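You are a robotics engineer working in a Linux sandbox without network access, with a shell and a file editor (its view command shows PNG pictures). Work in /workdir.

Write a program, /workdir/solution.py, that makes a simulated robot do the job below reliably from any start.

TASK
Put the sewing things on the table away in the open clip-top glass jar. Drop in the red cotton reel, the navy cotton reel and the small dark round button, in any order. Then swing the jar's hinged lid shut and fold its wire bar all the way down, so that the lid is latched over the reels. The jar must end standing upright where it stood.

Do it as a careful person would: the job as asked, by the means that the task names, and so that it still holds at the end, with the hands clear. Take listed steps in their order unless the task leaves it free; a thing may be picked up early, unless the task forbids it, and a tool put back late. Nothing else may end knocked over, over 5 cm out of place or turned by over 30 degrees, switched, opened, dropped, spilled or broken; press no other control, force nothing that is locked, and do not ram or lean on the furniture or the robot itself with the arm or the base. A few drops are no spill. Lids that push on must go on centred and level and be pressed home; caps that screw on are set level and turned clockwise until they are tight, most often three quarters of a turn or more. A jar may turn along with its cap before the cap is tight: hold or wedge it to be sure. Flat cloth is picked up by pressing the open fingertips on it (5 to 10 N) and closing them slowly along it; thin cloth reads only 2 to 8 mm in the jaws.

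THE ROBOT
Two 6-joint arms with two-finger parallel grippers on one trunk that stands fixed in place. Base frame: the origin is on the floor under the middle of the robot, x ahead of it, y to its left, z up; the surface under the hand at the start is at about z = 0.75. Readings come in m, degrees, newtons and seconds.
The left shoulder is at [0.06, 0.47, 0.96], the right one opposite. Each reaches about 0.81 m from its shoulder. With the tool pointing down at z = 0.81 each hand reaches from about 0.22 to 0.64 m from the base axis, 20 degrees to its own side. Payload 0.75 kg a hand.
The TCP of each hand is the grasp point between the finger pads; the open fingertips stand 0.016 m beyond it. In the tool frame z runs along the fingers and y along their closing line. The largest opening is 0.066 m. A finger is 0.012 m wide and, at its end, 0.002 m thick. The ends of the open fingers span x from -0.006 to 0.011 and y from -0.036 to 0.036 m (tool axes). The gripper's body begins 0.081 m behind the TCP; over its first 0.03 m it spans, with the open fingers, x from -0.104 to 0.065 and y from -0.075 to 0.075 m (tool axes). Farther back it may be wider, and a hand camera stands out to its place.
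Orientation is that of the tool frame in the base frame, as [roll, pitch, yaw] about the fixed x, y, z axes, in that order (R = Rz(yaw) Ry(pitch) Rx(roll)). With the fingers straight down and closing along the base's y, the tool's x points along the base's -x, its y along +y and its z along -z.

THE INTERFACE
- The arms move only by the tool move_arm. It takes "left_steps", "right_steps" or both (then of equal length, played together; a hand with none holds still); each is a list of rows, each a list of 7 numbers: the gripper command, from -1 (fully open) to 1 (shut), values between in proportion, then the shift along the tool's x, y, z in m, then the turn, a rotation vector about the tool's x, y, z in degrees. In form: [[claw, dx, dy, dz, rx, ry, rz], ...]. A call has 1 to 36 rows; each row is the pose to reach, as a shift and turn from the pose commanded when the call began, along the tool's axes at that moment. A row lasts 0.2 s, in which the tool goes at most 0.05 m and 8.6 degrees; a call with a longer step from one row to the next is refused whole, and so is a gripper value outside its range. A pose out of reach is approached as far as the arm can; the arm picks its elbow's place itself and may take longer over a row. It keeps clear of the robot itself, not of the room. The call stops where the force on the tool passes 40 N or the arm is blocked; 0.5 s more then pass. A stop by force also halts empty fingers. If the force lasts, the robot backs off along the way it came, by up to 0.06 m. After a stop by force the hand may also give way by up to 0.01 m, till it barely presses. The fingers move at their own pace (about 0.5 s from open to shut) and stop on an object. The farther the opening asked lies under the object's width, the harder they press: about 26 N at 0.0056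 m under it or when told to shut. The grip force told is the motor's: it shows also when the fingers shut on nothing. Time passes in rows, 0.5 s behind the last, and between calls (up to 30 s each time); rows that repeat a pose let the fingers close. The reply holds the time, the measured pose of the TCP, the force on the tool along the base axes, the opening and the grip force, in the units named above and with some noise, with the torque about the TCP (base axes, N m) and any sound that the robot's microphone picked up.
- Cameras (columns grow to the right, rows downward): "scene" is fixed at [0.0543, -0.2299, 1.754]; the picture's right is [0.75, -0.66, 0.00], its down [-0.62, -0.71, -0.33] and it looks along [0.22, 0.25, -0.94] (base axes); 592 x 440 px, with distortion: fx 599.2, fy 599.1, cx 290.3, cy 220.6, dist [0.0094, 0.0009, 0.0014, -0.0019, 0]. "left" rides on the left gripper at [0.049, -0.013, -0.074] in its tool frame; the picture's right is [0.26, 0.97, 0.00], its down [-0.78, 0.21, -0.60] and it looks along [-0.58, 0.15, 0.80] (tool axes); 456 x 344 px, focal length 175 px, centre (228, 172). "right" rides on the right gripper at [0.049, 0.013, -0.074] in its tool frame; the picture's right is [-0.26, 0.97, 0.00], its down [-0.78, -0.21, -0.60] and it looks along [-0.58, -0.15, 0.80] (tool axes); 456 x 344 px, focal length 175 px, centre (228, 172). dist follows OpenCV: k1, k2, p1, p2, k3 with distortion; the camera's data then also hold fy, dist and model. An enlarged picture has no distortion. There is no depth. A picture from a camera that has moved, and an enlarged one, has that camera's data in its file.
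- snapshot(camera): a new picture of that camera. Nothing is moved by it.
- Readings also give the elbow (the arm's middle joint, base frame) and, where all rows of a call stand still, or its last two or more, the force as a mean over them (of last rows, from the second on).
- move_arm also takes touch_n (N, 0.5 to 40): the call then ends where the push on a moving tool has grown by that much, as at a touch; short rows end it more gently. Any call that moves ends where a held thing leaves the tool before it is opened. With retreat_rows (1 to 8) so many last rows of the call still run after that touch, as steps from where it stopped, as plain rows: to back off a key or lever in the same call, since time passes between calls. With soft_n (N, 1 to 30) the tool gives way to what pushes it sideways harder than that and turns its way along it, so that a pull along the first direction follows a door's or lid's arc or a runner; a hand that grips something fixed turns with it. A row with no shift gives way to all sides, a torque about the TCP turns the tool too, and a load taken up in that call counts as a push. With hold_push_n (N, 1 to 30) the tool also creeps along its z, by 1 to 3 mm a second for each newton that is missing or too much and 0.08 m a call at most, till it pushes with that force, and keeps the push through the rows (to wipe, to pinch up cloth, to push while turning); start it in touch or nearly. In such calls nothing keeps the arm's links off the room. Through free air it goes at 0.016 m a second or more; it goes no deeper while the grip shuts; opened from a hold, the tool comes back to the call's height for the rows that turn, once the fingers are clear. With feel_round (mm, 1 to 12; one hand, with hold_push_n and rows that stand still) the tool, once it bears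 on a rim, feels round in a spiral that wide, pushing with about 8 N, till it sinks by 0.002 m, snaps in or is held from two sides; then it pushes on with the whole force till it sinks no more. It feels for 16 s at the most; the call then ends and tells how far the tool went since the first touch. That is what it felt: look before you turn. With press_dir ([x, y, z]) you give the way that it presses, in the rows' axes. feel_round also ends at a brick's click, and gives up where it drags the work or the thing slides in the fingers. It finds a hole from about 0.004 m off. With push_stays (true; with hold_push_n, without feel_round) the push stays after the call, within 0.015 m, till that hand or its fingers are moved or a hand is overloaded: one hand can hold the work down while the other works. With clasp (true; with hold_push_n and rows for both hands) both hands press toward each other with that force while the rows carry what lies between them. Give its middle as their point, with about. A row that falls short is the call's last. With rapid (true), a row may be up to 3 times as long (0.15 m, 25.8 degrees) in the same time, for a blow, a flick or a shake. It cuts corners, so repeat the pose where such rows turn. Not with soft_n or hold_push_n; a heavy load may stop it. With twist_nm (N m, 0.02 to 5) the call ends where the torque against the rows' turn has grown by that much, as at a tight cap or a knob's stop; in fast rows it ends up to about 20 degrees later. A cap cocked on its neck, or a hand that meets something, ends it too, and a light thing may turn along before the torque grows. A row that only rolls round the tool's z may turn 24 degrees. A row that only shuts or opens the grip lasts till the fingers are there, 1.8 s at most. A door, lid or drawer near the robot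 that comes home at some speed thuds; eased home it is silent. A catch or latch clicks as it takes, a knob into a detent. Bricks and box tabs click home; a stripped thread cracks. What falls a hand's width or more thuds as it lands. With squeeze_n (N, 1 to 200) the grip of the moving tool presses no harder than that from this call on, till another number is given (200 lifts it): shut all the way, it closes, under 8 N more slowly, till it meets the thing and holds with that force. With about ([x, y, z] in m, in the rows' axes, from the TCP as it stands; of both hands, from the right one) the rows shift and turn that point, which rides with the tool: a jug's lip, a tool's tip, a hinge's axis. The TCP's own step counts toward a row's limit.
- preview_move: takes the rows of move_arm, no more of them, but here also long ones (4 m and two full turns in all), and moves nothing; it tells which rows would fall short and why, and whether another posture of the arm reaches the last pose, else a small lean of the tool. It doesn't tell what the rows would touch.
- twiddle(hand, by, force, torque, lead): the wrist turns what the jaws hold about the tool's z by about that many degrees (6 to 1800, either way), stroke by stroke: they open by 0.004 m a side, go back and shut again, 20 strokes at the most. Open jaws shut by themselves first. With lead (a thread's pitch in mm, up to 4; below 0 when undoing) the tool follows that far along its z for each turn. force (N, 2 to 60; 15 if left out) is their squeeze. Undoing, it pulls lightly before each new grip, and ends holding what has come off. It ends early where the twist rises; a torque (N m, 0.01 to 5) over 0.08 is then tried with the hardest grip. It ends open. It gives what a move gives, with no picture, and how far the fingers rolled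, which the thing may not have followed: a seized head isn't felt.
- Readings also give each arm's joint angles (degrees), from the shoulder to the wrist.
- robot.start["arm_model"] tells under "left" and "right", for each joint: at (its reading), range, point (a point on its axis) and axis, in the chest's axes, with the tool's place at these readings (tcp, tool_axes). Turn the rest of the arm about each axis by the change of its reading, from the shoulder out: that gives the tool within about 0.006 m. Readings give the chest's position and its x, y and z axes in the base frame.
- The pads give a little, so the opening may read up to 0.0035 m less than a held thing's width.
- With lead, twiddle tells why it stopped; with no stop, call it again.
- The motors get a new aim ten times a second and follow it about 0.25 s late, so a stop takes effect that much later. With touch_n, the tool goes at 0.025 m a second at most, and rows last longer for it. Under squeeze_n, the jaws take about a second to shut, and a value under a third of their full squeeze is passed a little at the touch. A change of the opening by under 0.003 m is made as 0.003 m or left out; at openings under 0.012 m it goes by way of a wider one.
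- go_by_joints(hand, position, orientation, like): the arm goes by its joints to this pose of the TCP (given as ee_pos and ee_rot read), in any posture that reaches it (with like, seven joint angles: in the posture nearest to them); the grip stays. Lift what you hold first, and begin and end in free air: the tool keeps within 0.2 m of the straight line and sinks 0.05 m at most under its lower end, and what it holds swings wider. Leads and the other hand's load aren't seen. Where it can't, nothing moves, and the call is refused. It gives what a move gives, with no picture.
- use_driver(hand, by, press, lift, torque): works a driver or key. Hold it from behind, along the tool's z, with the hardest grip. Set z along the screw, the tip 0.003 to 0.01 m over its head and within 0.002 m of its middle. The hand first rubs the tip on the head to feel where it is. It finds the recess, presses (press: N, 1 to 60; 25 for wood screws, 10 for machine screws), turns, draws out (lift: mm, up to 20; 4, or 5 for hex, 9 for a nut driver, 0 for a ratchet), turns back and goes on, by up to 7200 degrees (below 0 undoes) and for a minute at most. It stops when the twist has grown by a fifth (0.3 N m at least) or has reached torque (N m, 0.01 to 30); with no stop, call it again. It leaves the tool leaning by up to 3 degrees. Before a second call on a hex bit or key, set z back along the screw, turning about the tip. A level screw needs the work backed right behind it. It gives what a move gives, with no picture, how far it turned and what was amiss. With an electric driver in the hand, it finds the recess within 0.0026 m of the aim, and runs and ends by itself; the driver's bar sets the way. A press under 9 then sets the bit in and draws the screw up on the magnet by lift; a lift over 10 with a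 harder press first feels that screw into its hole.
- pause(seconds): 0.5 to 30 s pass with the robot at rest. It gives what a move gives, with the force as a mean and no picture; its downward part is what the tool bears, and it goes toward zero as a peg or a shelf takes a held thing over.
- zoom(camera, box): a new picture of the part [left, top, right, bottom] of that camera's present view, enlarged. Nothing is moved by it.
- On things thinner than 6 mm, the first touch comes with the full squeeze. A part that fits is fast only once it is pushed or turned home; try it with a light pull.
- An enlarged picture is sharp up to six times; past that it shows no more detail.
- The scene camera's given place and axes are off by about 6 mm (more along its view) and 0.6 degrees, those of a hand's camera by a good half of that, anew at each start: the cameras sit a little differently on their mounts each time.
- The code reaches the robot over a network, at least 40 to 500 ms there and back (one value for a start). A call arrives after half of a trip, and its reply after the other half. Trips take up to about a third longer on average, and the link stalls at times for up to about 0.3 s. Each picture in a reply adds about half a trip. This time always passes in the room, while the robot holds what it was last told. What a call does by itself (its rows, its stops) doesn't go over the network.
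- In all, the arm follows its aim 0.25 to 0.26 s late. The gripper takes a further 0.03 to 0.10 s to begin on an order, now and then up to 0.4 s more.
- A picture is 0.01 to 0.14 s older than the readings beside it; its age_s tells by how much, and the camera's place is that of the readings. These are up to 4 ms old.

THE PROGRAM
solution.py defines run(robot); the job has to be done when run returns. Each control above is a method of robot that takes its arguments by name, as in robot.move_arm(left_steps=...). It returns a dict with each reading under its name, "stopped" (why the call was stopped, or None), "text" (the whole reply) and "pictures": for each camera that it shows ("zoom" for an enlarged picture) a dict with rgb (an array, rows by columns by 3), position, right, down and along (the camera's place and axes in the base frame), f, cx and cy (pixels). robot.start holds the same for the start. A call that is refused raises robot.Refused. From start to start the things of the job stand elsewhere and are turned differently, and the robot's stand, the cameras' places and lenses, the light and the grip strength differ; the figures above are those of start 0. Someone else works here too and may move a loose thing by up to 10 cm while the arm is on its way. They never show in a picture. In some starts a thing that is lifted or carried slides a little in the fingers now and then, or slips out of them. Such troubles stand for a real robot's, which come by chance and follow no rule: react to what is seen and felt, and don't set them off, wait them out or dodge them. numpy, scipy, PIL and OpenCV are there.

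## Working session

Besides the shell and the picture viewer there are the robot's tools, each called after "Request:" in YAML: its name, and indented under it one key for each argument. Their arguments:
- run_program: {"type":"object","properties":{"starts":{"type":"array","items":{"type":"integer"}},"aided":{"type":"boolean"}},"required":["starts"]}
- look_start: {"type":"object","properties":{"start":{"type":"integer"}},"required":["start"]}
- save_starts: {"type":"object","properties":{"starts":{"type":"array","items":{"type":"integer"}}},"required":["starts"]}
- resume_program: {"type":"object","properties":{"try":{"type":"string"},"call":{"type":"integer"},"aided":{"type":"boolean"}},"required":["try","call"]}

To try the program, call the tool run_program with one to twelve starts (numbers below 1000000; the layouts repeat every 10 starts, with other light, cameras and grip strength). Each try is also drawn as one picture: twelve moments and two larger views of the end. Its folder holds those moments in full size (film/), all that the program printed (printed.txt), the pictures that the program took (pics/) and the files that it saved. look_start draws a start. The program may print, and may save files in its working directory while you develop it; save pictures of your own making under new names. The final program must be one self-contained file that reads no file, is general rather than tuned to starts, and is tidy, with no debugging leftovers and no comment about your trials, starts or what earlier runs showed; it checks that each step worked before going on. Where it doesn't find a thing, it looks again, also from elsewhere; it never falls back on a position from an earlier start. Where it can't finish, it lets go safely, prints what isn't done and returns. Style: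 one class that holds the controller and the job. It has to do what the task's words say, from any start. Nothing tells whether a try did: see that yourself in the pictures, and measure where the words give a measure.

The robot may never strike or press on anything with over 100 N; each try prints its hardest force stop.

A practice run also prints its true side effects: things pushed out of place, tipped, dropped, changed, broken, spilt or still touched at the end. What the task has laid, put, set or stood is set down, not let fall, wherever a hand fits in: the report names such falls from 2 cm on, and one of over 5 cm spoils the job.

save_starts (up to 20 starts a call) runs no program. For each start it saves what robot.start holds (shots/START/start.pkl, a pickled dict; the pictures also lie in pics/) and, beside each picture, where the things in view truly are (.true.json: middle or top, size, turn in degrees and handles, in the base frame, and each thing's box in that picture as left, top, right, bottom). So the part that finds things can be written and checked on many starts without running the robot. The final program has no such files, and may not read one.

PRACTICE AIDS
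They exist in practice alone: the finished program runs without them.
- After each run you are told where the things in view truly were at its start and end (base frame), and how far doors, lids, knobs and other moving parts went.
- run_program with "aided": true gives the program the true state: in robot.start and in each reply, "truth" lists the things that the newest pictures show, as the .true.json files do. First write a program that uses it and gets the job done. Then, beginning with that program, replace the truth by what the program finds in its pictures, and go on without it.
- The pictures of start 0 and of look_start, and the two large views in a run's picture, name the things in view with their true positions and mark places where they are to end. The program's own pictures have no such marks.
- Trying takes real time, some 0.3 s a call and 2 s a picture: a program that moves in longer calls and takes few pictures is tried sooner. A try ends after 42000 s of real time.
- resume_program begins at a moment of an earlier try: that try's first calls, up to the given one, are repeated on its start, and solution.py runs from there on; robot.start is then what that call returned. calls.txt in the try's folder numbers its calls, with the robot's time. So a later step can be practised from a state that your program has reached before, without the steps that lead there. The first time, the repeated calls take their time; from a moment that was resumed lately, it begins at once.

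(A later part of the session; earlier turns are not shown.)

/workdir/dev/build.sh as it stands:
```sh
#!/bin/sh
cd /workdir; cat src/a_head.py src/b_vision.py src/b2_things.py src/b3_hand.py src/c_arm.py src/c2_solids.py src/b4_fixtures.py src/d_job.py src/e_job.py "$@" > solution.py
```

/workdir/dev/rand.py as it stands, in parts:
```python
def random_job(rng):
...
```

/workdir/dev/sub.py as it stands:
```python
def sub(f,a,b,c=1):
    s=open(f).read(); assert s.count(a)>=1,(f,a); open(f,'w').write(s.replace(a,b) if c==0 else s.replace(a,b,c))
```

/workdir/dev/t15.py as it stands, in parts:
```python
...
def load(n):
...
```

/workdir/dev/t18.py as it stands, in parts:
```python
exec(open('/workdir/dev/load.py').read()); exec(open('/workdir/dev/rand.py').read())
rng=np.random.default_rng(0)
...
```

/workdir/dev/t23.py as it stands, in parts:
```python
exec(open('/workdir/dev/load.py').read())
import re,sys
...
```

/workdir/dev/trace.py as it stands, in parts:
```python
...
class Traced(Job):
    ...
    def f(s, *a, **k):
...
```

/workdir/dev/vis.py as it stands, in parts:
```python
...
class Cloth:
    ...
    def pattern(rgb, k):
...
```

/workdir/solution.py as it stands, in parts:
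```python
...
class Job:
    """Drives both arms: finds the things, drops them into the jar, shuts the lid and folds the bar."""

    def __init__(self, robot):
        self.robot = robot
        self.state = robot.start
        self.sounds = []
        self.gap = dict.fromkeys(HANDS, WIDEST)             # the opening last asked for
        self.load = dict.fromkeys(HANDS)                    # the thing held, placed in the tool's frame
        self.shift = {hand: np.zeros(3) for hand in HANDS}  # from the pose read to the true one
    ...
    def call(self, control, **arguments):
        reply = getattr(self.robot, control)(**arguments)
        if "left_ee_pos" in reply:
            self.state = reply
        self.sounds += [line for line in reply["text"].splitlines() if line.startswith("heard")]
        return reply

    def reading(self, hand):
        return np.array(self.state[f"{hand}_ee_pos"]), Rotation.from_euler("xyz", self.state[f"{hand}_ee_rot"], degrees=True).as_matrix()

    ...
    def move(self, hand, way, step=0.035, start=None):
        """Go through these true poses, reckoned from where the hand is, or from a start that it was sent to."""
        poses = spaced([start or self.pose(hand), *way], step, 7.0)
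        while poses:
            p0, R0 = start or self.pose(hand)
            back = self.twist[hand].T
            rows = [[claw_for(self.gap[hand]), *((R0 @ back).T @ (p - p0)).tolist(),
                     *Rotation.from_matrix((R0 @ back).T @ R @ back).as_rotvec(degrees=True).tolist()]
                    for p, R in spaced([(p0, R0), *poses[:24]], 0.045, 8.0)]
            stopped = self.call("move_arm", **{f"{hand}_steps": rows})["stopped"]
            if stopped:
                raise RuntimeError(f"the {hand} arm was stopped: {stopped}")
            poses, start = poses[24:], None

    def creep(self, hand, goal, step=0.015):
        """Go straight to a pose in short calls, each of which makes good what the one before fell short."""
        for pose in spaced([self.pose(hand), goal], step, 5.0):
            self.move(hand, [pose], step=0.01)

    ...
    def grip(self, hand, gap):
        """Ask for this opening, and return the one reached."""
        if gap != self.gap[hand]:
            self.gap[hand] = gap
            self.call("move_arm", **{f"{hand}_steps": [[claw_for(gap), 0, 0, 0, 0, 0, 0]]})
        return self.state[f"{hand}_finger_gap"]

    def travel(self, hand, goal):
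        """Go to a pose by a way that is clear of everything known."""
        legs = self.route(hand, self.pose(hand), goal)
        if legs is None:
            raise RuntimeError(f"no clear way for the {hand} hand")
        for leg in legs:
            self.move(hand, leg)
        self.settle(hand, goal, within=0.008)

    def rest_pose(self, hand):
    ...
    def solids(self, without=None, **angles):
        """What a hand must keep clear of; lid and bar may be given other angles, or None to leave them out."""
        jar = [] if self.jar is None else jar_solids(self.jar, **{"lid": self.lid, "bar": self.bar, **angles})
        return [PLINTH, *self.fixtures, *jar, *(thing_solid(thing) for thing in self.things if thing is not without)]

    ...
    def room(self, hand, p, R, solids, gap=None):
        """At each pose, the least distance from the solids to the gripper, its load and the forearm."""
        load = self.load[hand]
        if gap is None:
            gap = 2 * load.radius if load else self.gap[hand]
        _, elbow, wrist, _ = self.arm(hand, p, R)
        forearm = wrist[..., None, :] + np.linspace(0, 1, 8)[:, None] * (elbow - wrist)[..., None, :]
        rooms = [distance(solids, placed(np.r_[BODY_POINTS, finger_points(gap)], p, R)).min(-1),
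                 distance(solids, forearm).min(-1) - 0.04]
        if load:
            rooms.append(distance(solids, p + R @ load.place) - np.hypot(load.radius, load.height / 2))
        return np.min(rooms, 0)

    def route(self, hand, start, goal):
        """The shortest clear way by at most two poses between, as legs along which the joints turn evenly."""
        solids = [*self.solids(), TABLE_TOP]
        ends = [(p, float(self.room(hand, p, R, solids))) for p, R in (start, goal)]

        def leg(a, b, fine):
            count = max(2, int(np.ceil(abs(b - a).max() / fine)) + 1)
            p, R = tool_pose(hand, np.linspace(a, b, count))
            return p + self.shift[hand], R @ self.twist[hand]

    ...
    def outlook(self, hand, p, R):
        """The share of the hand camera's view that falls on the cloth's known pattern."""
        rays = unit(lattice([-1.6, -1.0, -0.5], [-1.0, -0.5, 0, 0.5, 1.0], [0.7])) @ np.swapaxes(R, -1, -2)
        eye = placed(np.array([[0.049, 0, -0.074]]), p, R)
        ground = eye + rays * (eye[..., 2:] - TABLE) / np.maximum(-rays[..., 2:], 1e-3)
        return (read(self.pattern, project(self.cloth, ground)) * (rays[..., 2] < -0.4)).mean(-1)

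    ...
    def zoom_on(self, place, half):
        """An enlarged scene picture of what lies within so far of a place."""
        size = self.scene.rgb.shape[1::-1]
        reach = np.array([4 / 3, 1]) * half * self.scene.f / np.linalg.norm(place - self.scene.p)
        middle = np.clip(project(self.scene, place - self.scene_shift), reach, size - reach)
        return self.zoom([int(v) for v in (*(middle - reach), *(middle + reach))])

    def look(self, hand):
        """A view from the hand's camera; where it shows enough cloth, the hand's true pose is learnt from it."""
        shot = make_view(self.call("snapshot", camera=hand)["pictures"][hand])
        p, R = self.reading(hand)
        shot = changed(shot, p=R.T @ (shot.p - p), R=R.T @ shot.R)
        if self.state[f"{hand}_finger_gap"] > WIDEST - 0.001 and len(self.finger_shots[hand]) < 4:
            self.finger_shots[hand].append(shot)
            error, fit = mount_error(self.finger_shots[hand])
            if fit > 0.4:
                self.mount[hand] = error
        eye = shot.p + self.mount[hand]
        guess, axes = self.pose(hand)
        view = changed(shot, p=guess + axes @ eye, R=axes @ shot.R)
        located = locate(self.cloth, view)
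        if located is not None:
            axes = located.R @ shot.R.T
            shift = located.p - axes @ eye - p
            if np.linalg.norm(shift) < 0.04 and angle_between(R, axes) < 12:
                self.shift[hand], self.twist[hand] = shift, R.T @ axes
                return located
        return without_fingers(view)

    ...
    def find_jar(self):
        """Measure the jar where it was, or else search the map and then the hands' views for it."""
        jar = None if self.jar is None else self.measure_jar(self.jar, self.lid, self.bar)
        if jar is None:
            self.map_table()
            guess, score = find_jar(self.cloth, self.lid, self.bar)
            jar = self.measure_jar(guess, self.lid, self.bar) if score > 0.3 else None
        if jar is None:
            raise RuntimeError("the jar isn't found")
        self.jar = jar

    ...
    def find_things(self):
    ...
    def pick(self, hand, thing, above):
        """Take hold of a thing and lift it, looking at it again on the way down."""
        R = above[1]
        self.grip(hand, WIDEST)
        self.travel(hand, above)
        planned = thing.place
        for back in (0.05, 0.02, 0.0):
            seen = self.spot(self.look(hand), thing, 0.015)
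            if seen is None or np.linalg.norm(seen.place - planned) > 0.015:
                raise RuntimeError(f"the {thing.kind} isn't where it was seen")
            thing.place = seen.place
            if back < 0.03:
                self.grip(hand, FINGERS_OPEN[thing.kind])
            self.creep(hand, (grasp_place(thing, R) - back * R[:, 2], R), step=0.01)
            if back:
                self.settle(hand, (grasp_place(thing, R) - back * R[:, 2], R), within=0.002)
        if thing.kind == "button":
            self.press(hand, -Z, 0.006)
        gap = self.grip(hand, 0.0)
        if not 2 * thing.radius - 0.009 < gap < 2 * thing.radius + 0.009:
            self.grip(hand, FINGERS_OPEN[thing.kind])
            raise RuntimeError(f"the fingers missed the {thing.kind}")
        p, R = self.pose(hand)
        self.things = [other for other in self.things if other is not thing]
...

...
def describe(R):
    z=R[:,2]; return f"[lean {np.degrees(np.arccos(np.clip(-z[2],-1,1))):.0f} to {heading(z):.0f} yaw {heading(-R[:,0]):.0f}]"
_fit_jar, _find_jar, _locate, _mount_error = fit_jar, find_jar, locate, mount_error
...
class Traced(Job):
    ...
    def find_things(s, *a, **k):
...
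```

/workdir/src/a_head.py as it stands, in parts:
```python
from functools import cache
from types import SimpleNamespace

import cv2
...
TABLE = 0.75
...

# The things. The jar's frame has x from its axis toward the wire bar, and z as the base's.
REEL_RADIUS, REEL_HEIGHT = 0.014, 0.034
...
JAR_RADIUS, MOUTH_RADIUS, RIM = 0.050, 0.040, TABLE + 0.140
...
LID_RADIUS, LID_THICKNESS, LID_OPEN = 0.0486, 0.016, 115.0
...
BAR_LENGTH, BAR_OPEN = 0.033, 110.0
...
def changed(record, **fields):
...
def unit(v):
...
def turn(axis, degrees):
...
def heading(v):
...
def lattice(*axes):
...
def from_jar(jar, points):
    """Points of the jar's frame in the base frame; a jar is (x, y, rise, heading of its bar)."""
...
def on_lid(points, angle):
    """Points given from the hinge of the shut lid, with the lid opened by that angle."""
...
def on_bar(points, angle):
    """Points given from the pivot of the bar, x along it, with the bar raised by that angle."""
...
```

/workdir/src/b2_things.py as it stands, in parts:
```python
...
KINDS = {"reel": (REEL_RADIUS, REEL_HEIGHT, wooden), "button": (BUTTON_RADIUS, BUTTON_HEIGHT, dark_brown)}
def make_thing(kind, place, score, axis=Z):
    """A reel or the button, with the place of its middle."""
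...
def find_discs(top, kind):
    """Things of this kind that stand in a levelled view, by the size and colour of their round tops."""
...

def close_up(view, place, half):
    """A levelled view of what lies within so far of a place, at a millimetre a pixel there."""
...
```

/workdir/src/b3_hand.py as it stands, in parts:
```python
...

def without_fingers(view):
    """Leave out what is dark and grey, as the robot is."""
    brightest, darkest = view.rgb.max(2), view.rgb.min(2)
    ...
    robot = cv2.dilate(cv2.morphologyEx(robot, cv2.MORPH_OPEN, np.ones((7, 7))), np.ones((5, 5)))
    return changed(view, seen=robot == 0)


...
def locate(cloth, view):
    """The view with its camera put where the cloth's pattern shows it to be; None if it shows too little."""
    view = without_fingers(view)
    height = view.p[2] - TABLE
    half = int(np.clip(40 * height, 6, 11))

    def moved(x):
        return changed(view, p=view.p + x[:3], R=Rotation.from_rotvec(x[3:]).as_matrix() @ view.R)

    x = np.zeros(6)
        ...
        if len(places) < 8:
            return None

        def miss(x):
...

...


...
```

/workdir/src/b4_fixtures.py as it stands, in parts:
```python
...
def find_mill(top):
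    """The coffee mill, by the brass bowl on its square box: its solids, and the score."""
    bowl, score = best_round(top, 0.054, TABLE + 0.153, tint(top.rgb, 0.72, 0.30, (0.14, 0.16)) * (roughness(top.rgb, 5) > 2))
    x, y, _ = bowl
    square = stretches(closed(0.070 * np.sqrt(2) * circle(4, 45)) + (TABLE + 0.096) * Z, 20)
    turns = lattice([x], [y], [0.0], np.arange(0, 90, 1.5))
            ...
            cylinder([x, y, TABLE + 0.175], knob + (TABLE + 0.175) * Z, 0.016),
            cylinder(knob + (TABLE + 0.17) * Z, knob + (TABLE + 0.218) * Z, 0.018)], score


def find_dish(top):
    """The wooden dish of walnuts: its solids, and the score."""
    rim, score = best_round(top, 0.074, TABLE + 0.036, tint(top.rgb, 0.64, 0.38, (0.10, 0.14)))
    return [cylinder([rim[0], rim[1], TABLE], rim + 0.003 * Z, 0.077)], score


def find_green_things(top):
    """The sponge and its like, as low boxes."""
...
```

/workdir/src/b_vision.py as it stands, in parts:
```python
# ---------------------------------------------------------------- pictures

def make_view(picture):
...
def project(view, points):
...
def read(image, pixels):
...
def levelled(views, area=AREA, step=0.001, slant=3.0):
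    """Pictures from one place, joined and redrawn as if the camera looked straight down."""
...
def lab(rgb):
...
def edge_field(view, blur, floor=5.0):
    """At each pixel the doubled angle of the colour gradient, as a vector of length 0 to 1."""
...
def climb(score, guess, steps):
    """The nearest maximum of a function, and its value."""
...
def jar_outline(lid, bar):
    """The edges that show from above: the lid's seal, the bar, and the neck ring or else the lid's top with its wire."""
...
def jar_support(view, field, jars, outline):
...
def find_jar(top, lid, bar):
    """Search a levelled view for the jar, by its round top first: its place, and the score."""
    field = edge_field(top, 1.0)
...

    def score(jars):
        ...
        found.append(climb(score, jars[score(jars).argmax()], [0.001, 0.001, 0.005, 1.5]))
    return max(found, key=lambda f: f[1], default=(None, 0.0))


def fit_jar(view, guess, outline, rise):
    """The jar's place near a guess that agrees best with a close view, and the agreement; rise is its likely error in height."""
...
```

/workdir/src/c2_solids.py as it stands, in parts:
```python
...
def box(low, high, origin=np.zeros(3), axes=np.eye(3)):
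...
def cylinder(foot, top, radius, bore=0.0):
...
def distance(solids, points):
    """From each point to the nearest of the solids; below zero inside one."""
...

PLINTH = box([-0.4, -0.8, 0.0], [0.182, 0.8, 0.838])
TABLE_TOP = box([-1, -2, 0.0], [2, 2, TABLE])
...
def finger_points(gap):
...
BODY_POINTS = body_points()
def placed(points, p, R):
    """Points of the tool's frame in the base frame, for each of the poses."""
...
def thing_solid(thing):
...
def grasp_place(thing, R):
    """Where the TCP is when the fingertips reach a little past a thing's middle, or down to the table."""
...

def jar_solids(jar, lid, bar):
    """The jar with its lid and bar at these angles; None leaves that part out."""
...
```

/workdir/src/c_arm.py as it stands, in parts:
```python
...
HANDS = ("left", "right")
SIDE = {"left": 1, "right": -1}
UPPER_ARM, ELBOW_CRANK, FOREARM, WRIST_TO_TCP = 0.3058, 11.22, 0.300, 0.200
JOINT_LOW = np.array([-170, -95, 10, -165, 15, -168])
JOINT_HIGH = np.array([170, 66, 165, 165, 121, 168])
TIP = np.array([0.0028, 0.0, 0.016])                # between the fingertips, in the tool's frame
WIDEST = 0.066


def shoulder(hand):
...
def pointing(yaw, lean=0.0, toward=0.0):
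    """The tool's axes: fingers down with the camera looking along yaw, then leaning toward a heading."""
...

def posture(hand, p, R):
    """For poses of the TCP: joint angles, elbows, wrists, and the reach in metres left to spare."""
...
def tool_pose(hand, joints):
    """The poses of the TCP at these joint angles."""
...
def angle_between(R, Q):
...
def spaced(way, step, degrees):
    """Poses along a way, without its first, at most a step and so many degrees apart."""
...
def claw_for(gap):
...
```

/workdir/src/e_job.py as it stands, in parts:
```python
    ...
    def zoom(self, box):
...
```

```bash
cd /workdir; python3 - <<'E'
import glob,cv2,numpy as np,json
rows=[]
for s in (0,1,9):
    fs=[f for f in sorted(glob.glob(f'runs/010_start{s}/pics/*zoom.png')) if json.load(open(f[:-4]+'.json'))['f']>1500]
    print(s,[f[-12:] for f in fs])
    ims=[cv2.resize(cv2.imread(f)[:,74:518],(230,230),interpolation=cv2.INTER_AREA) for f in fs]
    ims=(ims+[ims[0]*0]*7)[:7]
    rows.append(np.hstack(ims))
cv2.imwrite('tmp/m.png',np.vstack(rows))
E
```

```text
0 ['008_zoom.png', '082_zoom.png', '144_zoom.png', '164_zoom.png', '222_zoom.png', '261_zoom.png', '292_zoom.png']
1 ['008_zoom.png', '026_zoom.png', '088_zoom.png', '147_zoom.png', '204_zoom.png', '244_zoom.png', '279_zoom.png']
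9 ['008_zoom.png', '041_zoom.png', '100_zoom.png', '165_zoom.png', '217_zoom.png', '258_zoom.png', '287_zoom.png']
```

View /workdir/tmp/m.png

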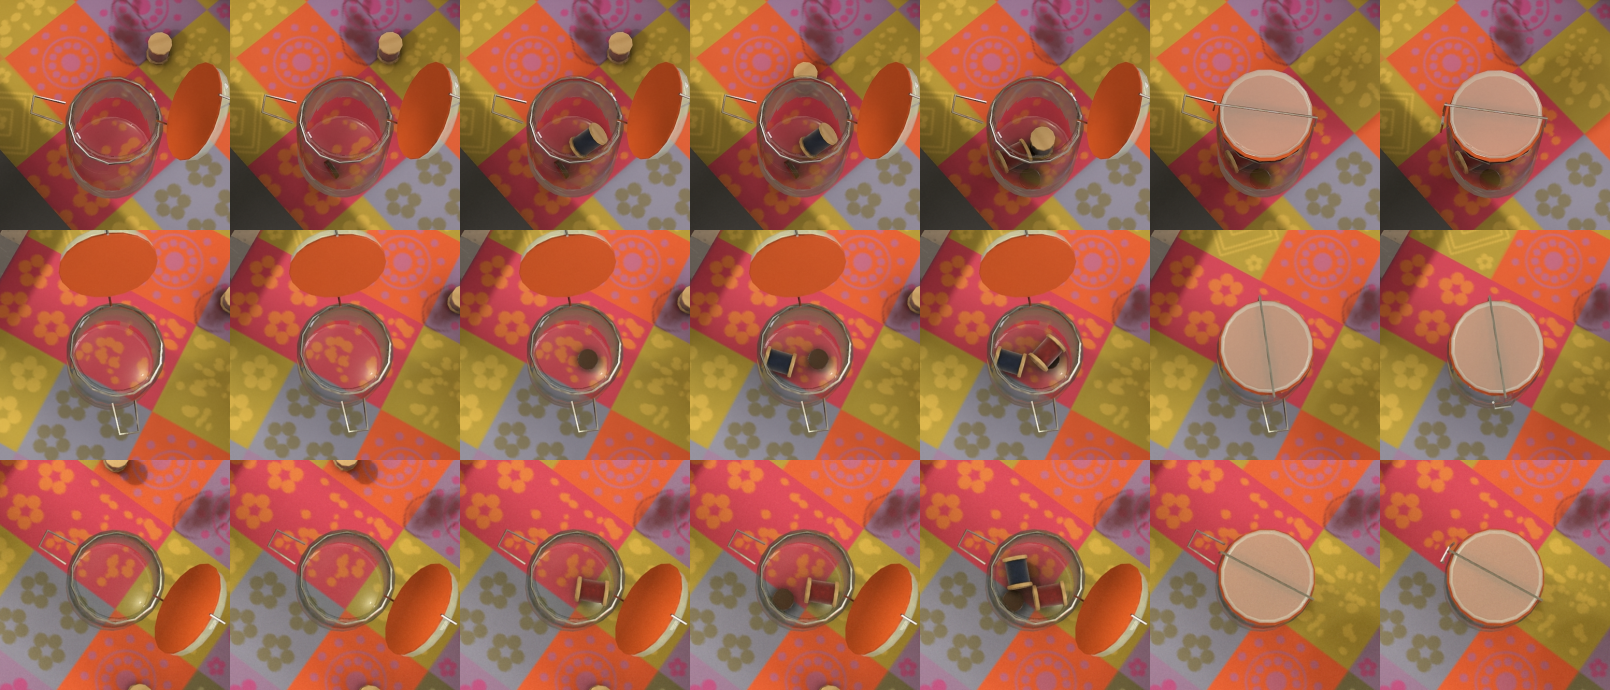

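```bash
cd /workdir; mkdir -p dev/old; cp src/d_job.py src/e_job.py dev/old/
cat > src/d_job.py <<'E'
# ---------------------------------------------------------------- the controller and the job

SPARE_REACH = 0.02
TRAVEL_ROOM = 0.025                 # kept round the hand on its way
WORK_ROOM = 0.003                   # the least that is kept round it where it creeps
APPROACH = 0.08                     # length of the straight way in to a grasp or a drop
QUARTERS = ([0, 0, 298, 224], [294, 0, 592, 224], [0, 216, 298, 440], [294, 216, 592, 440])


class Job:
    """Drives both arms: finds the things, drops them into the jar, shuts the lid and folds the bar."""

    def __init__(self, robot):
        self.robot = robot
        self.state = robot.start
        self.gap = dict.fromkeys(HANDS, WIDEST)                 # the opening last asked for
        self.load = dict.fromkeys(HANDS)                        # the thing held, placed in the tool's frame
        self.lead = {hand: np.zeros(6) for hand in HANDS}       # where each joint's command lies within its friction
        self.errors = {hand: np.zeros(9) for hand in HANDS}     # of the six joint readings, and of the arm's place
        self.doubt = {hand: np.diag(ERROR_AT_FIRST ** 2) for hand in HANDS}
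        self.mount = {hand: np.zeros(3) for hand in HANDS}      # from a hand camera's given place to its true one
        self.finger_shots = {hand: [] for hand in HANDS}
        self.scene = make_view(robot.start["pictures"]["scene"])
        self.scene_shift = np.zeros(3)
        self.cloth = self.pattern = self.jar = self.jar_view = None
        self.lid, self.bar, self.clicked = LID_OPEN, BAR_OPEN, False
        self.fixtures, self.things = [], []
        self.misses = []                                        # places where a grasp came to nothing
        self.fallen = None                                      # the thing that last left a hand in the air
        self.outside = ["reel", "reel", "button"]

    # ------------------------------------------------------------ moving

    def call(self, control, **arguments):
        reply = getattr(self.robot, control)(**arguments)
        if "left_ee_pos" in reply:
            self.state = reply
        self.clicked |= "click" in str(reply.get("heard"))
        return reply

    def reading(self, hand):
        return np.array(self.state[f"{hand}_ee_pos"]), Rotation.from_euler("xyz", self.state[f"{hand}_ee_rot"], degrees=True).as_matrix()

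    def pose_at(self, hand, joints, errors=None):
        """The true poses of the TCP at these joint readings."""
        errors = self.errors[hand] if errors is None else errors
        p, R = tool_pose(hand, joints + errors[:6])
        return p + errors[6:], R

    def pose(self, hand, errors=None):
        return self.pose_at(hand, posture(hand, *self.reading(hand))[0], errors)

    def arm(self, hand, p, R):
        """For true poses of the TCP: the joint readings, elbows, wrists, and the reach left to spare."""
        joints, elbow, wrist, spare = posture(hand, p - self.errors[hand][6:], R)
        return joints - self.errors[hand][:6], elbow, wrist, spare

    def move(self, hand, way, step=0.035):
        """Go through these true poses. The joints stick, so each is led by its friction in the way it has to turn."""
        poses = spaced([self.pose(hand), *way], step, 7.0)
        for first in range(0, len(poses), 16):
            joints = self.arm(hand, *map(np.array, zip(self.pose(hand), *poses[first:first + 16])))[0]
            leads = [self.lead[hand]]
            for change in np.diff(joints, axis=0):
                leads.append(leads[-1] + np.minimum(abs(change) / 0.15, 1) * (np.sign(change) * FRICTION - leads[-1]))
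            aims = list(zip(*tool_pose(hand, joints + SAG + leads)))
            p0, R0 = aims[0]
            rows = [[claw_for(self.gap[hand]), *(R0.T @ (p - p0)).tolist(), *Rotation.from_matrix(R0.T @ R).as_rotvec(degrees=True).tolist()]
                    for p, R in spaced(aims, 0.048, 8.4)]
            stopped = self.call("move_arm", **{f"{hand}_steps": rows})["stopped"]
            if stopped:
                self.lead[hand] = np.zeros(6)
                raise RuntimeError(f"the {hand} arm was stopped: {stopped}")
            short = joints[-1] - self.arm(hand, *self.pose(hand))[0]
            self.lead[hand] = np.clip(leads[-1] + short * (abs(leads[-1]) < 0.95 * FRICTION), -FRICTION, FRICTION)

    def creep(self, hand, goal, step=0.02):
        """Go straight to a pose in short calls, each of which makes good what the one before fell short."""
        for pose in spaced([self.pose(hand), goal], step, 6.0):
            self.move(hand, [pose], step=0.008)

    def settle(self, hand, goal, within):
        for _ in range(3):
            if np.linalg.norm(self.pose(hand)[0] - goal[0]) > within:
                self.move(hand, [goal], step=0.008)

    def press(self, hand, way, most):
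        """Go on along a direction in small steps, till the hand is held up by what it touches."""
        start, R = self.pose(hand)
        behind = 0.0
        for _ in range(int(most / 0.002)):
            gone = (self.pose(hand)[0] - start) @ way
            self.move(hand, [(start + (gone + 0.002) * way, R)])
            behind = max(behind + gone + 0.002 - (self.pose(hand)[0] - start) @ way, 0)
            if behind > 0.004:
                return

    def grip(self, hand, gap):
        """Ask for this opening, and return the one reached."""
        if gap != self.gap[hand]:
            self.gap[hand] = gap
            self.call("move_arm", **{f"{hand}_steps": [[claw_for(gap), 0, 0, 0, 0, 0, 0]]})
        return self.state[f"{hand}_finger_gap"]

    def travel(self, hand, goal):
        """Go to a pose by a way that is clear of everything known, with the other hand out of the way."""
        self.park(OTHER[hand])
        self.follow_route(hand, goal)

    def follow_route(self, hand, goal):
        legs = self.route(hand, self.pose(hand), goal)
        if legs is None:
            raise RuntimeError(f"no clear way for the {hand} hand")
        for leg in legs:
            self.move(hand, leg)
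        self.settle(hand, goal, 0.006)

    def park(self, hand):
        """The hand goes to its side, out of the scene camera's view."""
        if np.linalg.norm(self.pose(hand)[0] - rest_pose(hand)[0]) > 0.05:
            self.back_out(hand)
            self.follow_route(hand, rest_pose(hand))

    def back_out(self, hand):
        """If the hand is close to something, leave it along the line with the most room."""
        p, R = self.pose(hand)
        solids = [*self.solids(), TABLE_TOP]
        if self.room(hand, p, R, solids) < 0.015:
            ways = unit(lattice([0, 1], [0, 1], [0, 1])[1:] @ [Z, unit((p - self.jar[:3]) * [1, 1, 0]), -R[:, 2]])
            lines = p + ways[:, None] * np.linspace(0.005, 0.06, 12)[:, None]
            Rs = np.broadcast_to(R, (*lines.shape, 3))
            merit = np.minimum(self.room(hand, lines, Rs, solids), 0.02).sum(1) + self.reaches(hand, lines, Rs).mean(1)
            self.creep(hand, (lines[merit.argmax(), -1], R))

    # ------------------------------------------------------------ planning

    def solids(self, without=None, **angles):
        """What a hand must keep clear of; lid and bar may be given other angles, or None to leave them out."""
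        jar = [] if self.jar is None else jar_solids(self.jar, **{"lid": self.lid, "bar": self.bar, **angles})
        return [PLINTH, *self.fixtures, *jar, *(thing_solid(thing) for thing in self.things if thing is not without)]

    def reaches(self, hand, p, R):
        joints, _, _, spare = self.arm(hand, p, R)
        return (spare > SPARE_REACH) & (joints > JOINT_LOW).all(-1) & (joints < JOINT_HIGH).all(-1)

    def room(self, hand, p, R, solids, gap=None, load=None):
        """At each pose, the least distance from the solids to the gripper, its load and the forearm."""
        load = load or self.load[hand]
        if gap is None:
            gap = 2 * load.radius if load else self.gap[hand]
        _, elbow, wrist, _ = self.arm(hand, p, R)
        forearm = wrist[..., None, :] + np.linspace(0, 1, 8)[:, None] * (elbow - wrist)[..., None, :]
        rooms = [distance(solids, placed(np.r_[BODY_POINTS, finger_points(gap)], p, R)).min(-1),
                 distance(solids, forearm).min(-1) - 0.04]
        if load:
            rooms.append(distance(solids, p + R @ load.place) - np.hypot(load.radius, load.height / 2))
        return np.min(rooms, 0)

    def route(self, hand, start, goal):
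        """The shortest clear way by at most two poses between, as legs along which the joints turn evenly."""
        solids = [*self.solids(), TABLE_TOP]
        ends = [(p, float(self.room(hand, p, R, solids))) for p, R in (start, goal)]

        def leg(a, b, fine):
            return self.pose_at(hand, np.linspace(a, b, max(2, int(np.ceil(abs(b - a).max() / fine)) + 1)))

        def clear(a, b):
            p, R = leg(a, b, 3.0)
            needed = np.min([np.minimum(TRAVEL_ROOM, room - 0.003 + 0.2 * np.linalg.norm(p - end, axis=1)) for end, room in ends], 0)
            return (self.room(hand, p, R, solids) > needed).all()

        def length(a, b):
            return np.linalg.norm((b - a) * [1.5, 1.5, 1.2, 0.5, 0.6, 0.3], axis=-1)

        def near(p, R):
            own = self.arm(hand, p, R)[0]
            away = unit((p - shoulder(hand)) * [1, 1, 0])
            back, up, inward, lean = lattice([0, 0.05], [0, 0.04, 0.08, 0.13, 0.19, 0.26], [0, 0.07], [0, 15, 30]).T
            ps = p - np.outer(back, R[:, 2]) + np.outer(up, Z) - np.outer(inward, away)
            Rs = turn(np.cross(away, Z), lean) @ R
            good = self.reaches(hand, ps, Rs) & (self.room(hand, ps, Rs, solids) > TRAVEL_ROOM) & (ps[:, 2] < 1.2)
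            return np.array([own] + [q for q in self.arm(hand, ps[good], Rs[good])[0] if length(own, q) > 1])

        first, last = near(*start), near(*goal)
        total = (length(first[0], first) + 15 * (np.arange(len(first)) > 0))[:, None] + length(first[:, None], last) \
            + length(last, last[0]) + 15 * (np.arange(len(last)) > 0)
        leaves = cache(lambda i: i == 0 or clear(first[0], first[i]))
        arrives = cache(lambda j: j == 0 or clear(last[j], last[0]))
        for i, j in zip(*np.unravel_index(np.argsort(total, axis=None), total.shape)):
            if leaves(i) and arrives(j) and clear(first[i], last[j]):
                stops = [first[0], *first[i:i + bool(i)], *last[j:j + bool(j)], last[0]]
                return [list(zip(*leg(a, b, 4.0)))[1:] for a, b in zip(stops, stops[1:])]
        return None

    def outlook(self, p, R):
        """The share of the hand camera's view that falls on the cloth's known pattern."""
        rays = unit(lattice([-1.6, -1.0, -0.5], [-1.0, -0.5, 0, 0.5, 1.0], [0.7])) @ np.swapaxes(R, -1, -2)
        eye = placed(EYE[None], p, R)
        ground = eye + rays * (eye[..., 2:] - TABLE) / np.maximum(-rays[..., 2:], 1e-3)
        return (read(self.pattern, project(self.cloth, ground)) * (rays[..., 2] < -0.4)).mean(-1)

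    def choose(self, hand, p, R, cost, slack):
        """The best of many ways, each a row of places p at one orientation R, as a plan; None if none will do.

        slack tells for some of the ways how much more room they have than they need.
        """
        joints, _, _, spare = self.arm(hand, p, R[:, None])
        cost = (cost + 2.0 * np.maximum(0.6 - self.outlook(p[:, 0], R), 0) + abs(joints[:, 0, 5]) / 400
                + np.maximum(0.05 - spare.min(1), 0) / 0.04 + np.maximum(30 - joints[..., 4].min(1), 0) / 30)
        cost[~self.reaches(hand, p, R[:, None]).all(1)] = np.inf
        order = np.argsort(cost)[:np.isfinite(cost).sum()]
        best = None
        for batch in np.array_split(order, len(order) // 40 + 1):
            if len(batch) == 0 or (best and cost[batch[0]] > best.cost):
                break
            spare = slack(p[batch], R[batch, None])
            total = np.where(spare > 0, cost[batch] + 6.0 * np.exp(-abs(spare) / 0.004), np.inf)
            if total.min() < (best.cost if best else np.inf):
                i = batch[total.argmin()]
                best = SimpleNamespace(hand=hand, places=p[i], R=R[i], cost=total.min())
        return best

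    def plan_grasp(self, hand, thing):
        """The way in to a thing, from above down to its grasp. An upright reel may also be taken high up and askew."""
        upright = thing.kind == "reel" and thing.axis[2] > 0.5
        styles = np.array([[0, 0], [0, 0.010], [15, 0.006], [-15, 0.006], [28, 0.011], [-28, 0.011]][:6 if upright else 1])
        yaw, lean, steep, style = lattice(np.arange(0, 360, 7.5), np.arange(-56, 57, 8), [0, 1], range(len(styles))).T
        roll, rise = styles[style.astype(int)].T
        R = pointing(yaw, lean, yaw) @ turn(X, roll)
        backs = APPROACH * np.array([1, 0.65, 0.35, 0.15, 0])
        p = (grasp_place(thing, R) + np.outer(rise, Z))[:, None] + backs[:, None] * unit(np.outer(steep, Z) - R[..., 2])[:, None]
        askew = abs(R[..., 1] @ thing.axis)
        cost = (lean / (18 if thing.kind == "button" else 28)) ** 2 + (askew / 0.14) ** 2 + rise / 0.005 + 0.3 * steep
        solids = self.solids(without=thing)
        return self.choose(hand, p, R, np.where(askew < 0.5, cost, np.inf), lambda p, R: (
            self.room(hand, p, R, solids, opening_for(thing)) - WORK_ROOM - 0.17 * backs).min(1))

    def plan_drop(self, hand, load):
        """The way from above the jar into its mouth, as deep as the hand fits."""
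        away = heading(self.jar[:3] - shoulder(hand))
        yaw, lean, aside, level = lattice(np.arange(0, 360, 15), np.arange(0, 51, 10), [-40, 0, 40], np.arange(-0.035, 0.03, 0.008)).T
        R = pointing(yaw, lean, away + aside)
        centre = from_jar(self.jar, RIM * Z) + np.outer(level, Z) + 0.012 * R[..., 2] * [1, 1, 0]
        backs = APPROACH * np.array([1, 0.65, 0.35, 0.15, 0])
        p = (centre - R @ load.place)[:, None] + backs[:, None] * unit(Z - R[..., 2])[:, None]
        cost = np.where((lean == 0) & (aside != 0), np.inf, (lean / 35) ** 2 + (level + 0.035) / 0.02 + 4 * np.maximum(level, 0) / 0.02)
        solids = self.solids()
        return self.choose(hand, p, R, cost, lambda p, R: (
            self.room(hand, p, R, solids, 2 * load.radius + 0.008, load) - 2 * WORK_ROOM - 0.14 * backs).min(1))

    def plan_set_down(self, hand, load):
        """The way down to a free place on the cloth within the other hand's reach, with the load level as it was."""
        x, y, yaw = lattice(np.arange(0.23, 0.56, 0.03), np.arange(-0.30, 0.31, 0.03), np.arange(-180, 180, 15)).T
        places, R = np.c_[x, y, np.full(len(x), load.level)], turn(Z, yaw) @ load.taken_with
        backs = APPROACH * np.array([1, 0.5, 0])
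        p = (places - R @ load.place)[:, None] + backs[:, None] * Z
        solids = self.solids()
        far = np.linalg.norm(places - shoulder(OTHER[hand]), axis=1)
        cost = (np.maximum(far - 0.56, 0) + np.maximum(0.11 - distance(solids, places), 0)) / 0.01 \
            + np.linalg.norm(places - self.pose(hand)[0], axis=1) / 0.1 + 2 * (sight_room(solids, self.cloth.p, places) < 0.03)
        return self.choose(hand, p, R, cost, lambda p, R: (self.room(hand, p, R, solids, WIDEST) - 0.015 - 0.1 * backs).min(1))

    def plan_push(self, hand, tips, stages, lean_cost):
        """The way that takes the shut fingertips through these places of the jar's frame.

        stages holds for each place the solids to keep clear of, and the room needed.
        """
        yaw, lean, toward = lattice(np.arange(0, 360, 15), np.arange(0, 65, 8), np.arange(0, 360, 15)).T
        R = pointing(yaw + self.jar[3], lean, toward + self.jar[3])
        p = from_jar(self.jar, tips) - (R @ TIP)[:, None]
        cost = np.where((lean == 0) & (toward != 0), np.inf, lean_cost(np.radians(yaw), lean, np.radians(toward)))
        return self.choose(hand, p, R, cost, lambda p, R: np.min(
            [self.room(hand, p[:, k], R[:, 0], solids, 0.0) - needed for k, (solids, needed) in enumerate(stages)], 0))

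    def plan_lid(self, hand, radius):
        """The way down behind the lid, so far from its hinge, and round with it till it is shut."""
        behind = on_lid([radius, 0, LID_THICKNESS + 0.03], self.lid)
        arc = [on_lid([np.interp(a, [0, 40], [0.060, radius]), 0, LID_THICKNESS + 0.003], a)
               for a in np.linspace(self.lid, 0, 2 + int(self.lid / 12))]
        stages = [(self.solids(), 0.018), (self.solids(), 0.006)] + [(self.solids(lid=None), 0.006)] * len(arc)
        return self.plan_push(hand, [behind + 0.045 * Z, behind, *arc], stages, lambda yaw, lean, toward: (
            (lean / 40) ** 2 + lean * (1 - np.cos(toward)) / 40 + 0.5 * abs(np.sin(2 * yaw)) + (radius - 0.075) / 0.005))

    def plan_bar(self, hand):
        """The way down onto the bar's end, and round with it till it lies on the jar.

        The broad ends of the fingers lie across the wire and lean inward, so the push goes through the jar's foot.
        """
        arc = [on_bar([BAR_LENGTH + np.interp(a, [0, 40], [0.004, 0]), 0, np.interp(a, [0, 40], [0.007, 0.001])], a)
               for a in np.linspace(self.bar, 0, 2 + int(self.bar / 10))]
        off = unit(arc[0] - arc[1] + 0.002 * X)
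        stages = [(self.solids(), 0.018), (self.solids(), 0.002)] + [(self.solids(bar=None), -0.003)] * len(arc)
        return self.plan_push(hand, [arc[0] + 0.04 * off + 0.02 * (X + Z), arc[0] + 0.015 * off, *arc], stages, lambda yaw, lean, toward: (
            (lean / 50) ** 2 + np.maximum(32 + lean * np.cos(toward), 0) / 20 + 3 * np.sin(yaw) ** 2))

    def plan_look(self, places, weights):
        """The hand and pose whose camera sees the most of these weighted places, and which of them it sees."""
        p = lattice(np.arange(0.24, 0.62, 0.07), np.arange(-0.40, 0.41, 0.08), [TABLE + 0.15, TABLE + 0.24])
        solids = self.solids()
        clear = np.array([sight_room(solids, at + 0.07 * Z, places) > 0.008 for at in p])
        best = 0, None, None, None
        for hand, R in product(HANDS, pointing(np.arange(0, 360, 45))):
            Rs = np.broadcast_to(R, (len(p), 3, 3))
            good = self.reaches(hand, p, Rs) & (self.room(hand, p, Rs, solids, WIDEST) > TRAVEL_ROOM)
            x, y, z = np.moveaxis((places - p[:, None]) @ R - EYE, -1, 0)
            sees = clear & good[:, None] & (-z < x) & (x < -0.45 * z + 0.02) & (abs(y) < 0.7 * z) & (np.hypot(np.hypot(x, y), z) < 0.38)
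            i = (sees @ weights).argmax()
            best = max(best, (sees[i] @ weights, hand, (p[i], R), sees[i]), key=lambda option: option[0])
        return best[1:]
E
cat > src/e_job.py <<'E'

    # ------------------------------------------------------------ looking

    def zoom(self, box):
        view = make_view(self.call("zoom", camera="scene", box=box)["pictures"]["zoom"])
        return changed(view, p=view.p + self.scene_shift)

    def zoom_on(self, place, half):
        """An enlarged scene picture of what lies within so far of a place."""
        size = self.scene.rgb.shape[1::-1]
        reach = np.array([4 / 3, 1]) * half * self.scene.f / np.linalg.norm(place - self.scene.p)
        middle = np.clip(project(self.scene, place - self.scene_shift), reach, size - reach)
        return self.zoom([int(v) for v in (*(middle - reach), *(middle + reach))])

    def hand_view(self, hand, picture):
        """A hand camera's picture as a view in the tool's frame; the open fingers in it tell how the camera sits."""
        p, R = self.reading(hand)
        shot = make_view(picture)
        shot = changed(shot, p=R.T @ (shot.p - p), R=R.T @ shot.R)
        gap = self.state[f"{hand}_finger_gap"]
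        if gap > WIDEST - 0.001 and len(self.finger_shots[hand]) < 5:
            self.finger_shots[hand].append(shot)
            error, fit = mount_error(self.finger_shots[hand])
            if fit > 0.4:
                self.mount[hand] = error
        return without_fingers(changed(shot, p=shot.p + self.mount[hand]), gap)

    def look(self, hand):
        """A view from the hand's camera; where it shows enough cloth, the hand's true pose is learnt from it."""
        shot = self.hand_view(hand, self.call("snapshot", camera=hand)["pictures"][hand])
        p, R = self.pose(hand)
        view = changed(shot, p=p + R @ shot.p, R=R @ shot.R)
        located = locate(self.cloth, view)
        if located is None or np.linalg.norm(located.p - view.p) > 0.05 or angle_between(located.R, view.R) > 14:
            return view
        R = located.R @ shot.R.T
        self.learn(hand, located.p - R @ shot.p, R)
        return located

    def learn(self, hand, p, R):
        """Weigh a true pose of the hand against what was known of its arm's errors."""
        known = self.errors[hand]
        trust = np.linalg.cholesky(np.linalg.inv(self.doubt[hand] + np.diag(ERROR_DRIFT ** 2))).T

        def miss(errors):
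            at, axes = self.pose(hand, errors)
            return np.r_[(at - p) / 0.0004, Rotation.from_matrix(R.T @ axes).as_rotvec() / 0.004, trust @ (errors - known)]

        fit = least_squares(miss, known, x_scale=ERROR_DRIFT)
        self.errors[hand], self.doubt[hand] = fit.x, np.linalg.inv(fit.jac.T @ fit.jac)

    def map_table(self):
        """Draw the table as the scene camera sees it, and find what stands on it besides the things of the job."""
        self.cloth = levelled([self.zoom(box) for box in QUARTERS])
        colourful = np.linalg.norm(lab(self.cloth.rgb)[..., 1:] - 128, axis=2) > 22
        self.pattern = np.minimum(1.5 * cv2.blur(colourful.astype(np.float32), (41, 41)), 1)
        self.fixtures = find_mill(self.cloth) + find_dish(self.cloth) + find_green_things(self.cloth)

    def jar_guesses(self):
        """Where the jar may be: where it was, then by the map, then by the hands' cameras."""
        if self.jar is not None:
            yield self.jar
        yield find_jar(self.cloth, self.lid, self.bar)
        for hand in HANDS:
            self.travel(hand, (np.array([0.33, 0.2 * SIDE[hand], 1.08]), pointing(-70 * SIDE[hand])))
            guess = find_jar(levelled([self.look(hand)]), self.lid, self.bar)
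            self.park(hand)
            yield guess

    def measure_jar(self, rise=0.0):
        """Measure the jar's place and the angles of its lid and bar in an enlarged scene picture."""
        for guess in self.jar_guesses():
            if guess is not None:
                view = self.zoom_on(from_jar(guess, RIM * Z), 0.115)
                found = fit_jar_state(view, guess, self.lid, self.bar, rise)
                if found:
                    self.jar, self.lid, self.bar = found
                    self.jar_view = view
                    return
        raise RuntimeError("the jar isn't found")

    def sightings(self, top):
        """The things that a levelled view shows lying free on the table, the likeliest first."""
        screens = [PLINTH, *self.fixtures, cylinder(*from_jar(self.jar, [TABLE * Z, (TABLE + 0.05) * Z]), JAR_RADIUS)]
        found = [thing for thing in find_things(top) if sight_room(screens, top.p, thing.place) > 0.002]
        return sorted((thing for thing in found if self.misses_at(thing) < 4), key=lambda thing: 0.1 * self.misses_at(thing) - thing.score)

    def misses_at(self, thing):
        return sum(np.linalg.norm(place - thing.place) < 0.008 for place in self.misses)

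    def note(self, sightings):
        """Add these to the things known, as far as there are such things still to be found."""
        for thing in sightings:
            if (sum(other.kind == thing.kind for other in self.things) < self.outside.count(thing.kind)
                    and all(np.linalg.norm(other.place - thing.place) > 0.02 for other in self.things)):
                self.things.append(thing)

    def survey(self):
        """Put the hands aside, and correct the scene camera's height by the jar's known size."""
        for hand in HANDS:
            self.move(hand, [rest_pose(hand)])
            self.hand_view(hand, self.call("snapshot", camera=hand)["pictures"][hand])
        self.map_table()
        self.measure_jar(rise=0.02)
        ray = from_jar(self.jar, RIM * Z) - self.scene.p
        self.scene_shift = -ray * self.jar[2] / ray[2]
        self.jar[:3] += self.scene_shift

    def review(self):
        """With the hands out of the way, see how everything stands, and whether what fell is in the jar."""
        for hand in HANDS:
            self.park(hand)
        before = self.jar_view
        self.map_table()
        self.measure_jar()
        seen = self.sightings(self.cloth)
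        if self.fallen:
            kind, place = self.fallen.kind, self.fallen.place
            over_mouth = np.linalg.norm(place[:2] - self.jar[:2]) < MOUTH_RADIUS
            off_table = sum(thing.kind == kind for thing in seen) < self.outside.count(kind)
            if sum([over_mouth, off_table, floor_changed(self.jar, before, self.jar_view)]) >= 2:
                self.outside.remove(kind)
            self.fallen = None
        self.things = []
        self.note(seen)

    def search(self):
        """Look round with the hands' cameras, first where the scene camera can't see, till another thing shows."""
        places = lattice(np.arange(0.20, 0.72, 0.02), np.arange(-0.44, 0.45, 0.02), [TABLE + 0.01])
        places = places[distance(self.solids(), places) > 0.008]
        weights = np.where(sight_room(self.solids(), self.cloth.p, places) < 0.015, 20.0, 1.0)
        weights *= np.exp(-np.linalg.norm(places[:, :2] - self.jar[:2], axis=1) / 0.15)
        known = len(self.things)
        for _ in range(10):
            hand, pose, sees = self.plan_look(places, weights)
            if hand is None or len(self.things) > known:
                return
            self.grip(hand, WIDEST)
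            self.travel(hand, pose)
            self.note(self.sightings(levelled([self.look(hand)], slant=1.8)))
            weights[sees] *= 0.1

    # ------------------------------------------------------------ the job

    def fetch(self):
        """Take hold of the thing that is easiest to put away."""
        plan = self.best_grasp()
        if plan is None and len(self.things) < len(self.outside):
            self.search()
            plan = self.best_grasp()
        if plan is None:
            raise RuntimeError("nothing that is still outside is found within reach")
        try:
            self.pick(plan)
        except RuntimeError:
            self.misses.append(plan.thing.place)
            raise

    def best_grasp(self):
        plans = []
        for thing, hand in product(self.things, HANDS):
            plan = self.plan_grasp(hand, thing)
            if plan:
                load = changed(thing, place=plan.R.T @ (thing.place - plan.places[-1]))
                drop = self.plan_drop(hand, load)
                plans.append(changed(plan, thing=thing, cost=plan.cost + (drop.cost if drop else 30) + 5 * self.misses_at(thing)))
        return min(plans, key=lambda plan: plan.cost, default=None)

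    def pick(self, plan):
        """Go down to a thing, looking at it again on the way; grip it and lift it."""
        hand, thing, R = plan.hand, plan.thing, plan.R
        places, first_seen = plan.places, thing.place
        self.grip(hand, WIDEST if self.room(hand, places[0], R, self.solids(), WIDEST) > TRAVEL_ROOM else opening_for(thing))
        self.travel(hand, (places[0], R))
        for k in (1, 3, 4):
            seen = spot(self.look(hand), thing)
            if seen and np.linalg.norm(seen.place - first_seen) < 0.012:
                thing.place, places = seen.place, plan.places + seen.place - first_seen
            elif not self.misses_at(thing):
                raise RuntimeError(f"the {thing.kind} isn't where it was seen")
            self.grip(hand, opening_for(thing))
            self.settle(hand, (places[{1: 0, 3: 1, 4: 3}[k]], R), 0.003)
            self.creep(hand, (places[k], R))
        if thing.kind == "button":
            self.press(hand, -Z, 0.008)
        gap = self.grip(hand, 0.0)
        if abs(gap - 2 * thing.radius) > 0.009:
            self.grip(hand, opening_for(thing))
            raise RuntimeError(f"the fingers missed the {thing.kind}")
        p, R = self.pose(hand)
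        self.things = [other for other in self.things if other is not thing]
        self.load[hand] = changed(thing, place=R.T @ (thing.place - p), level=thing.place[2], taken_with=R)
        self.creep(hand, (p + 0.01 * Z, R))
        self.creep(hand, (places[0], R), step=0.035)

    def let_go(self, hand):
        """Note that the load has left the hand, here."""
        p, R = self.pose(hand)
        self.fallen, self.load[hand] = changed(self.load[hand], place=p + R @ self.load[hand].place), None

    def check_load(self, hand):
        if self.state[f"{hand}_finger_gap"] < 0.003:
            raise RuntimeError(f"the {self.load[hand].kind} has slipped out of the fingers")

    def deliver(self, hand):
        """Carry the load into the jar's mouth and let it go; if this hand can't get there, leave it to the other."""
        self.check_load(hand)
        plan = self.plan_drop(hand, self.load[hand])
        if plan is None:
            return self.set_down(hand)
        self.travel(hand, (plan.places[0], plan.R))
        for k in (2, 4):
            self.check_jar(self.look(hand))
            self.creep(hand, (plan.places[k], plan.R))
        self.check_load(hand)
        self.let_go(hand)
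        self.grip(hand, self.state[f"{hand}_finger_gap"] + 0.012)
        self.creep(hand, (plan.places[0], plan.R), step=0.03)

    def check_jar(self, view):
        pass

    def set_down(self, hand):
        load = self.load[hand]
        plan = self.plan_set_down(hand, load)
        if plan is None:
            raise RuntimeError(f"no free place for the {load.kind}")
        self.travel(hand, (plan.places[0], plan.R))
        for height in (0.03, 0.008):
            self.look(hand)
            self.creep(hand, (plan.places[-1] + height * Z, plan.R))
        self.press(hand, -Z, 0.024)
        self.grip(hand, opening_for(load))
        self.load[hand] = None
        self.things.append(changed(load, place=plan.places[-1] + plan.R @ load.place))
        self.creep(hand, (plan.places[0], plan.R))

    def line_up(self, plans, part):
        """Bring the shut fingertips to the second place of the best plan, and return that plan."""
        plan = min(filter(None, plans), key=lambda plan: plan.cost, default=None)
        if plan is None:
            raise RuntimeError(f"no hand can get at the {part}")
        self.grip(plan.hand, 0.0)
        self.travel(plan.hand, (plan.places[0], plan.R))
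        self.check_jar(self.look(plan.hand))
        self.settle(plan.hand, (plan.places[0], plan.R), 0.003)
        self.creep(plan.hand, (plan.places[1], plan.R))
        self.look(plan.hand)
        return plan

    def shut_lid(self):
        plan = self.line_up((self.plan_lid(hand, radius) for hand, radius in product(HANDS, (0.075, 0.088))), "lid")
        hand, R = plan.hand, plan.R
        for place in plan.places[2:-2]:
            self.creep(hand, (place, R))
        self.look(hand)
        for place in plan.places[-2:]:
            self.creep(hand, (place, R), step=0.008)
        self.press(hand, -Z, 0.014)
        self.lid = 0.0

    def fold_bar(self):
        plan = self.line_up(map(self.plan_bar, HANDS), "wire bar")
        hand, R = plan.hand, plan.R
        self.settle(hand, (plan.places[1], R), 0.002)
        self.clicked = False
        inward = turn(Z, self.jar[3]) @ -X
        for place in [*plan.places[2:], *(plan.places[-1] + depth * inward for depth in np.arange(0.0015, 0.011, 0.0015))]:
            if not self.clicked:
                self.creep(hand, (place, R), step=0.008)
        self.bar = 0.0

    def left_to_do(self):
        return ([f"put the {kind} into the jar" for kind in self.outside] + ["shut the lid"] * (self.lid > 0)
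                + ["fold the wire bar home"] * (self.bar > 0 or not self.clicked))

    def step(self):
        """Do the next thing that the state of the job calls for; False once there is none."""
        for hand in HANDS:
            if self.load[hand] and self.state[f"{hand}_finger_gap"] < 0.003:
                self.let_go(hand)
            if self.load[hand]:
                self.deliver(hand)
                return True
        if self.jar is None:
            self.survey()
        self.review()
        if self.outside:
            self.fetch()
        elif self.lid > 0:
            self.shut_lid()
        elif self.left_to_do():
            self.fold_bar()
        else:
            return False
        return True

    def run(self):
        for hand in HANDS:
            self.hand_view(hand, self.state["pictures"][hand])
        setbacks = 0
        for _ in range(40):
            try:
                if setbacks > 10 or not self.step():
                    break
            except (RuntimeError, self.robot.Refused) as setback:
                print(f"Setback: {setback}.")
                setbacks += 1
        if self.left_to_do():
            self.stand_down()
            print("Not done: " + "; ".join(self.left_to_do()) + ".")

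    def stand_down(self):
        """Put down what is held, and take the hands away."""
        for hand in HANDS:
            try:
                if self.load[hand]:
                    self.set_down(hand)
                self.park(hand)
            except (RuntimeError, self.robot.Refused) as setback:
                print(f"Setback: {setback}.")


def run(robot):
    Job(robot).run()
E
python3 - <<'E'
exec(open('/workdir/dev/sub.py').read())
sub('src/a_head.py','from functools import cache\n','from functools import cache\nfrom itertools import product\n')
sub('src/c_arm.py','SIDE = {"left": 1, "right": -1}\n','SIDE = {"left": 1, "right": -1}\nOTHER = {"left": "right", "right": "left"}\n')
sub('src/c_arm.py','''WIDEST = 0.066
''','''EYE = np.array([0.049, 0.0, -0.074])                # about where the hand camera is
WIDEST = 0.066

# In degrees: how far each joint trails its command by friction, and how far by its load.
FRICTION = np.array([0.15, 1.08, 0.38, 0.18, 0.20, 0.18])
SAG = np.array([0.0, -0.75, 0.1, 0.0, -0.58, 0.0])
# The likely errors of the joint readings (degrees) and of an arm's place (metres): at first, and their change between looks.
ERROR_AT_FIRST = np.array([1.5, 1.0, 1.0, 3.5, 3.0, 3.0, 0.007, 0.007, 0.004])
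ERROR_DRIFT = np.array([0.08, 0.15, 0.15, 0.4, 0.4, 0.4, 0.0008, 0.0008, 0.0008])
''')
sub('src/c_arm.py','''def posture(hand, p, R):''','''def rest_pose(hand):
    return np.array([0.30, 0.45 * SIDE[hand], 1.10]), pointing(-45 * SIDE[hand])


def posture(hand, p, R):''')
sub('src/c2_solids.py','''PLINTH = box''','''def sight_room(solids, eye, places):
    """How far from the solids the line of sight to each place passes."""
    lines = places[..., None, :] + unit(eye - places)[..., None, :] * np.arange(0, 0.24, 0.012)[:, None]
    return distance(solids, lines).min(-1)


PLINTH = box''')
sub('src/c2_solids.py','''def jar_solids(''','''def opening_for(thing):
    return 2 * thing.radius + 0.02


def jar_solids(''')
# hand views
sub('src/b3_hand.py','''def without_fingers(view):
    """Leave out what is dark and grey, as the robot is."""''','''def without_fingers(shot, gap):
    """Leave out of a view in the tool's frame what the fingers cover."""
    points = finger_points(gap)
    seen = np.ones(shot.seen.shape, np.uint8)
    for side in (1, -1):
        finger = points[(side * points[:, 1] >= 0) & (points[:, 2] > -0.06)]
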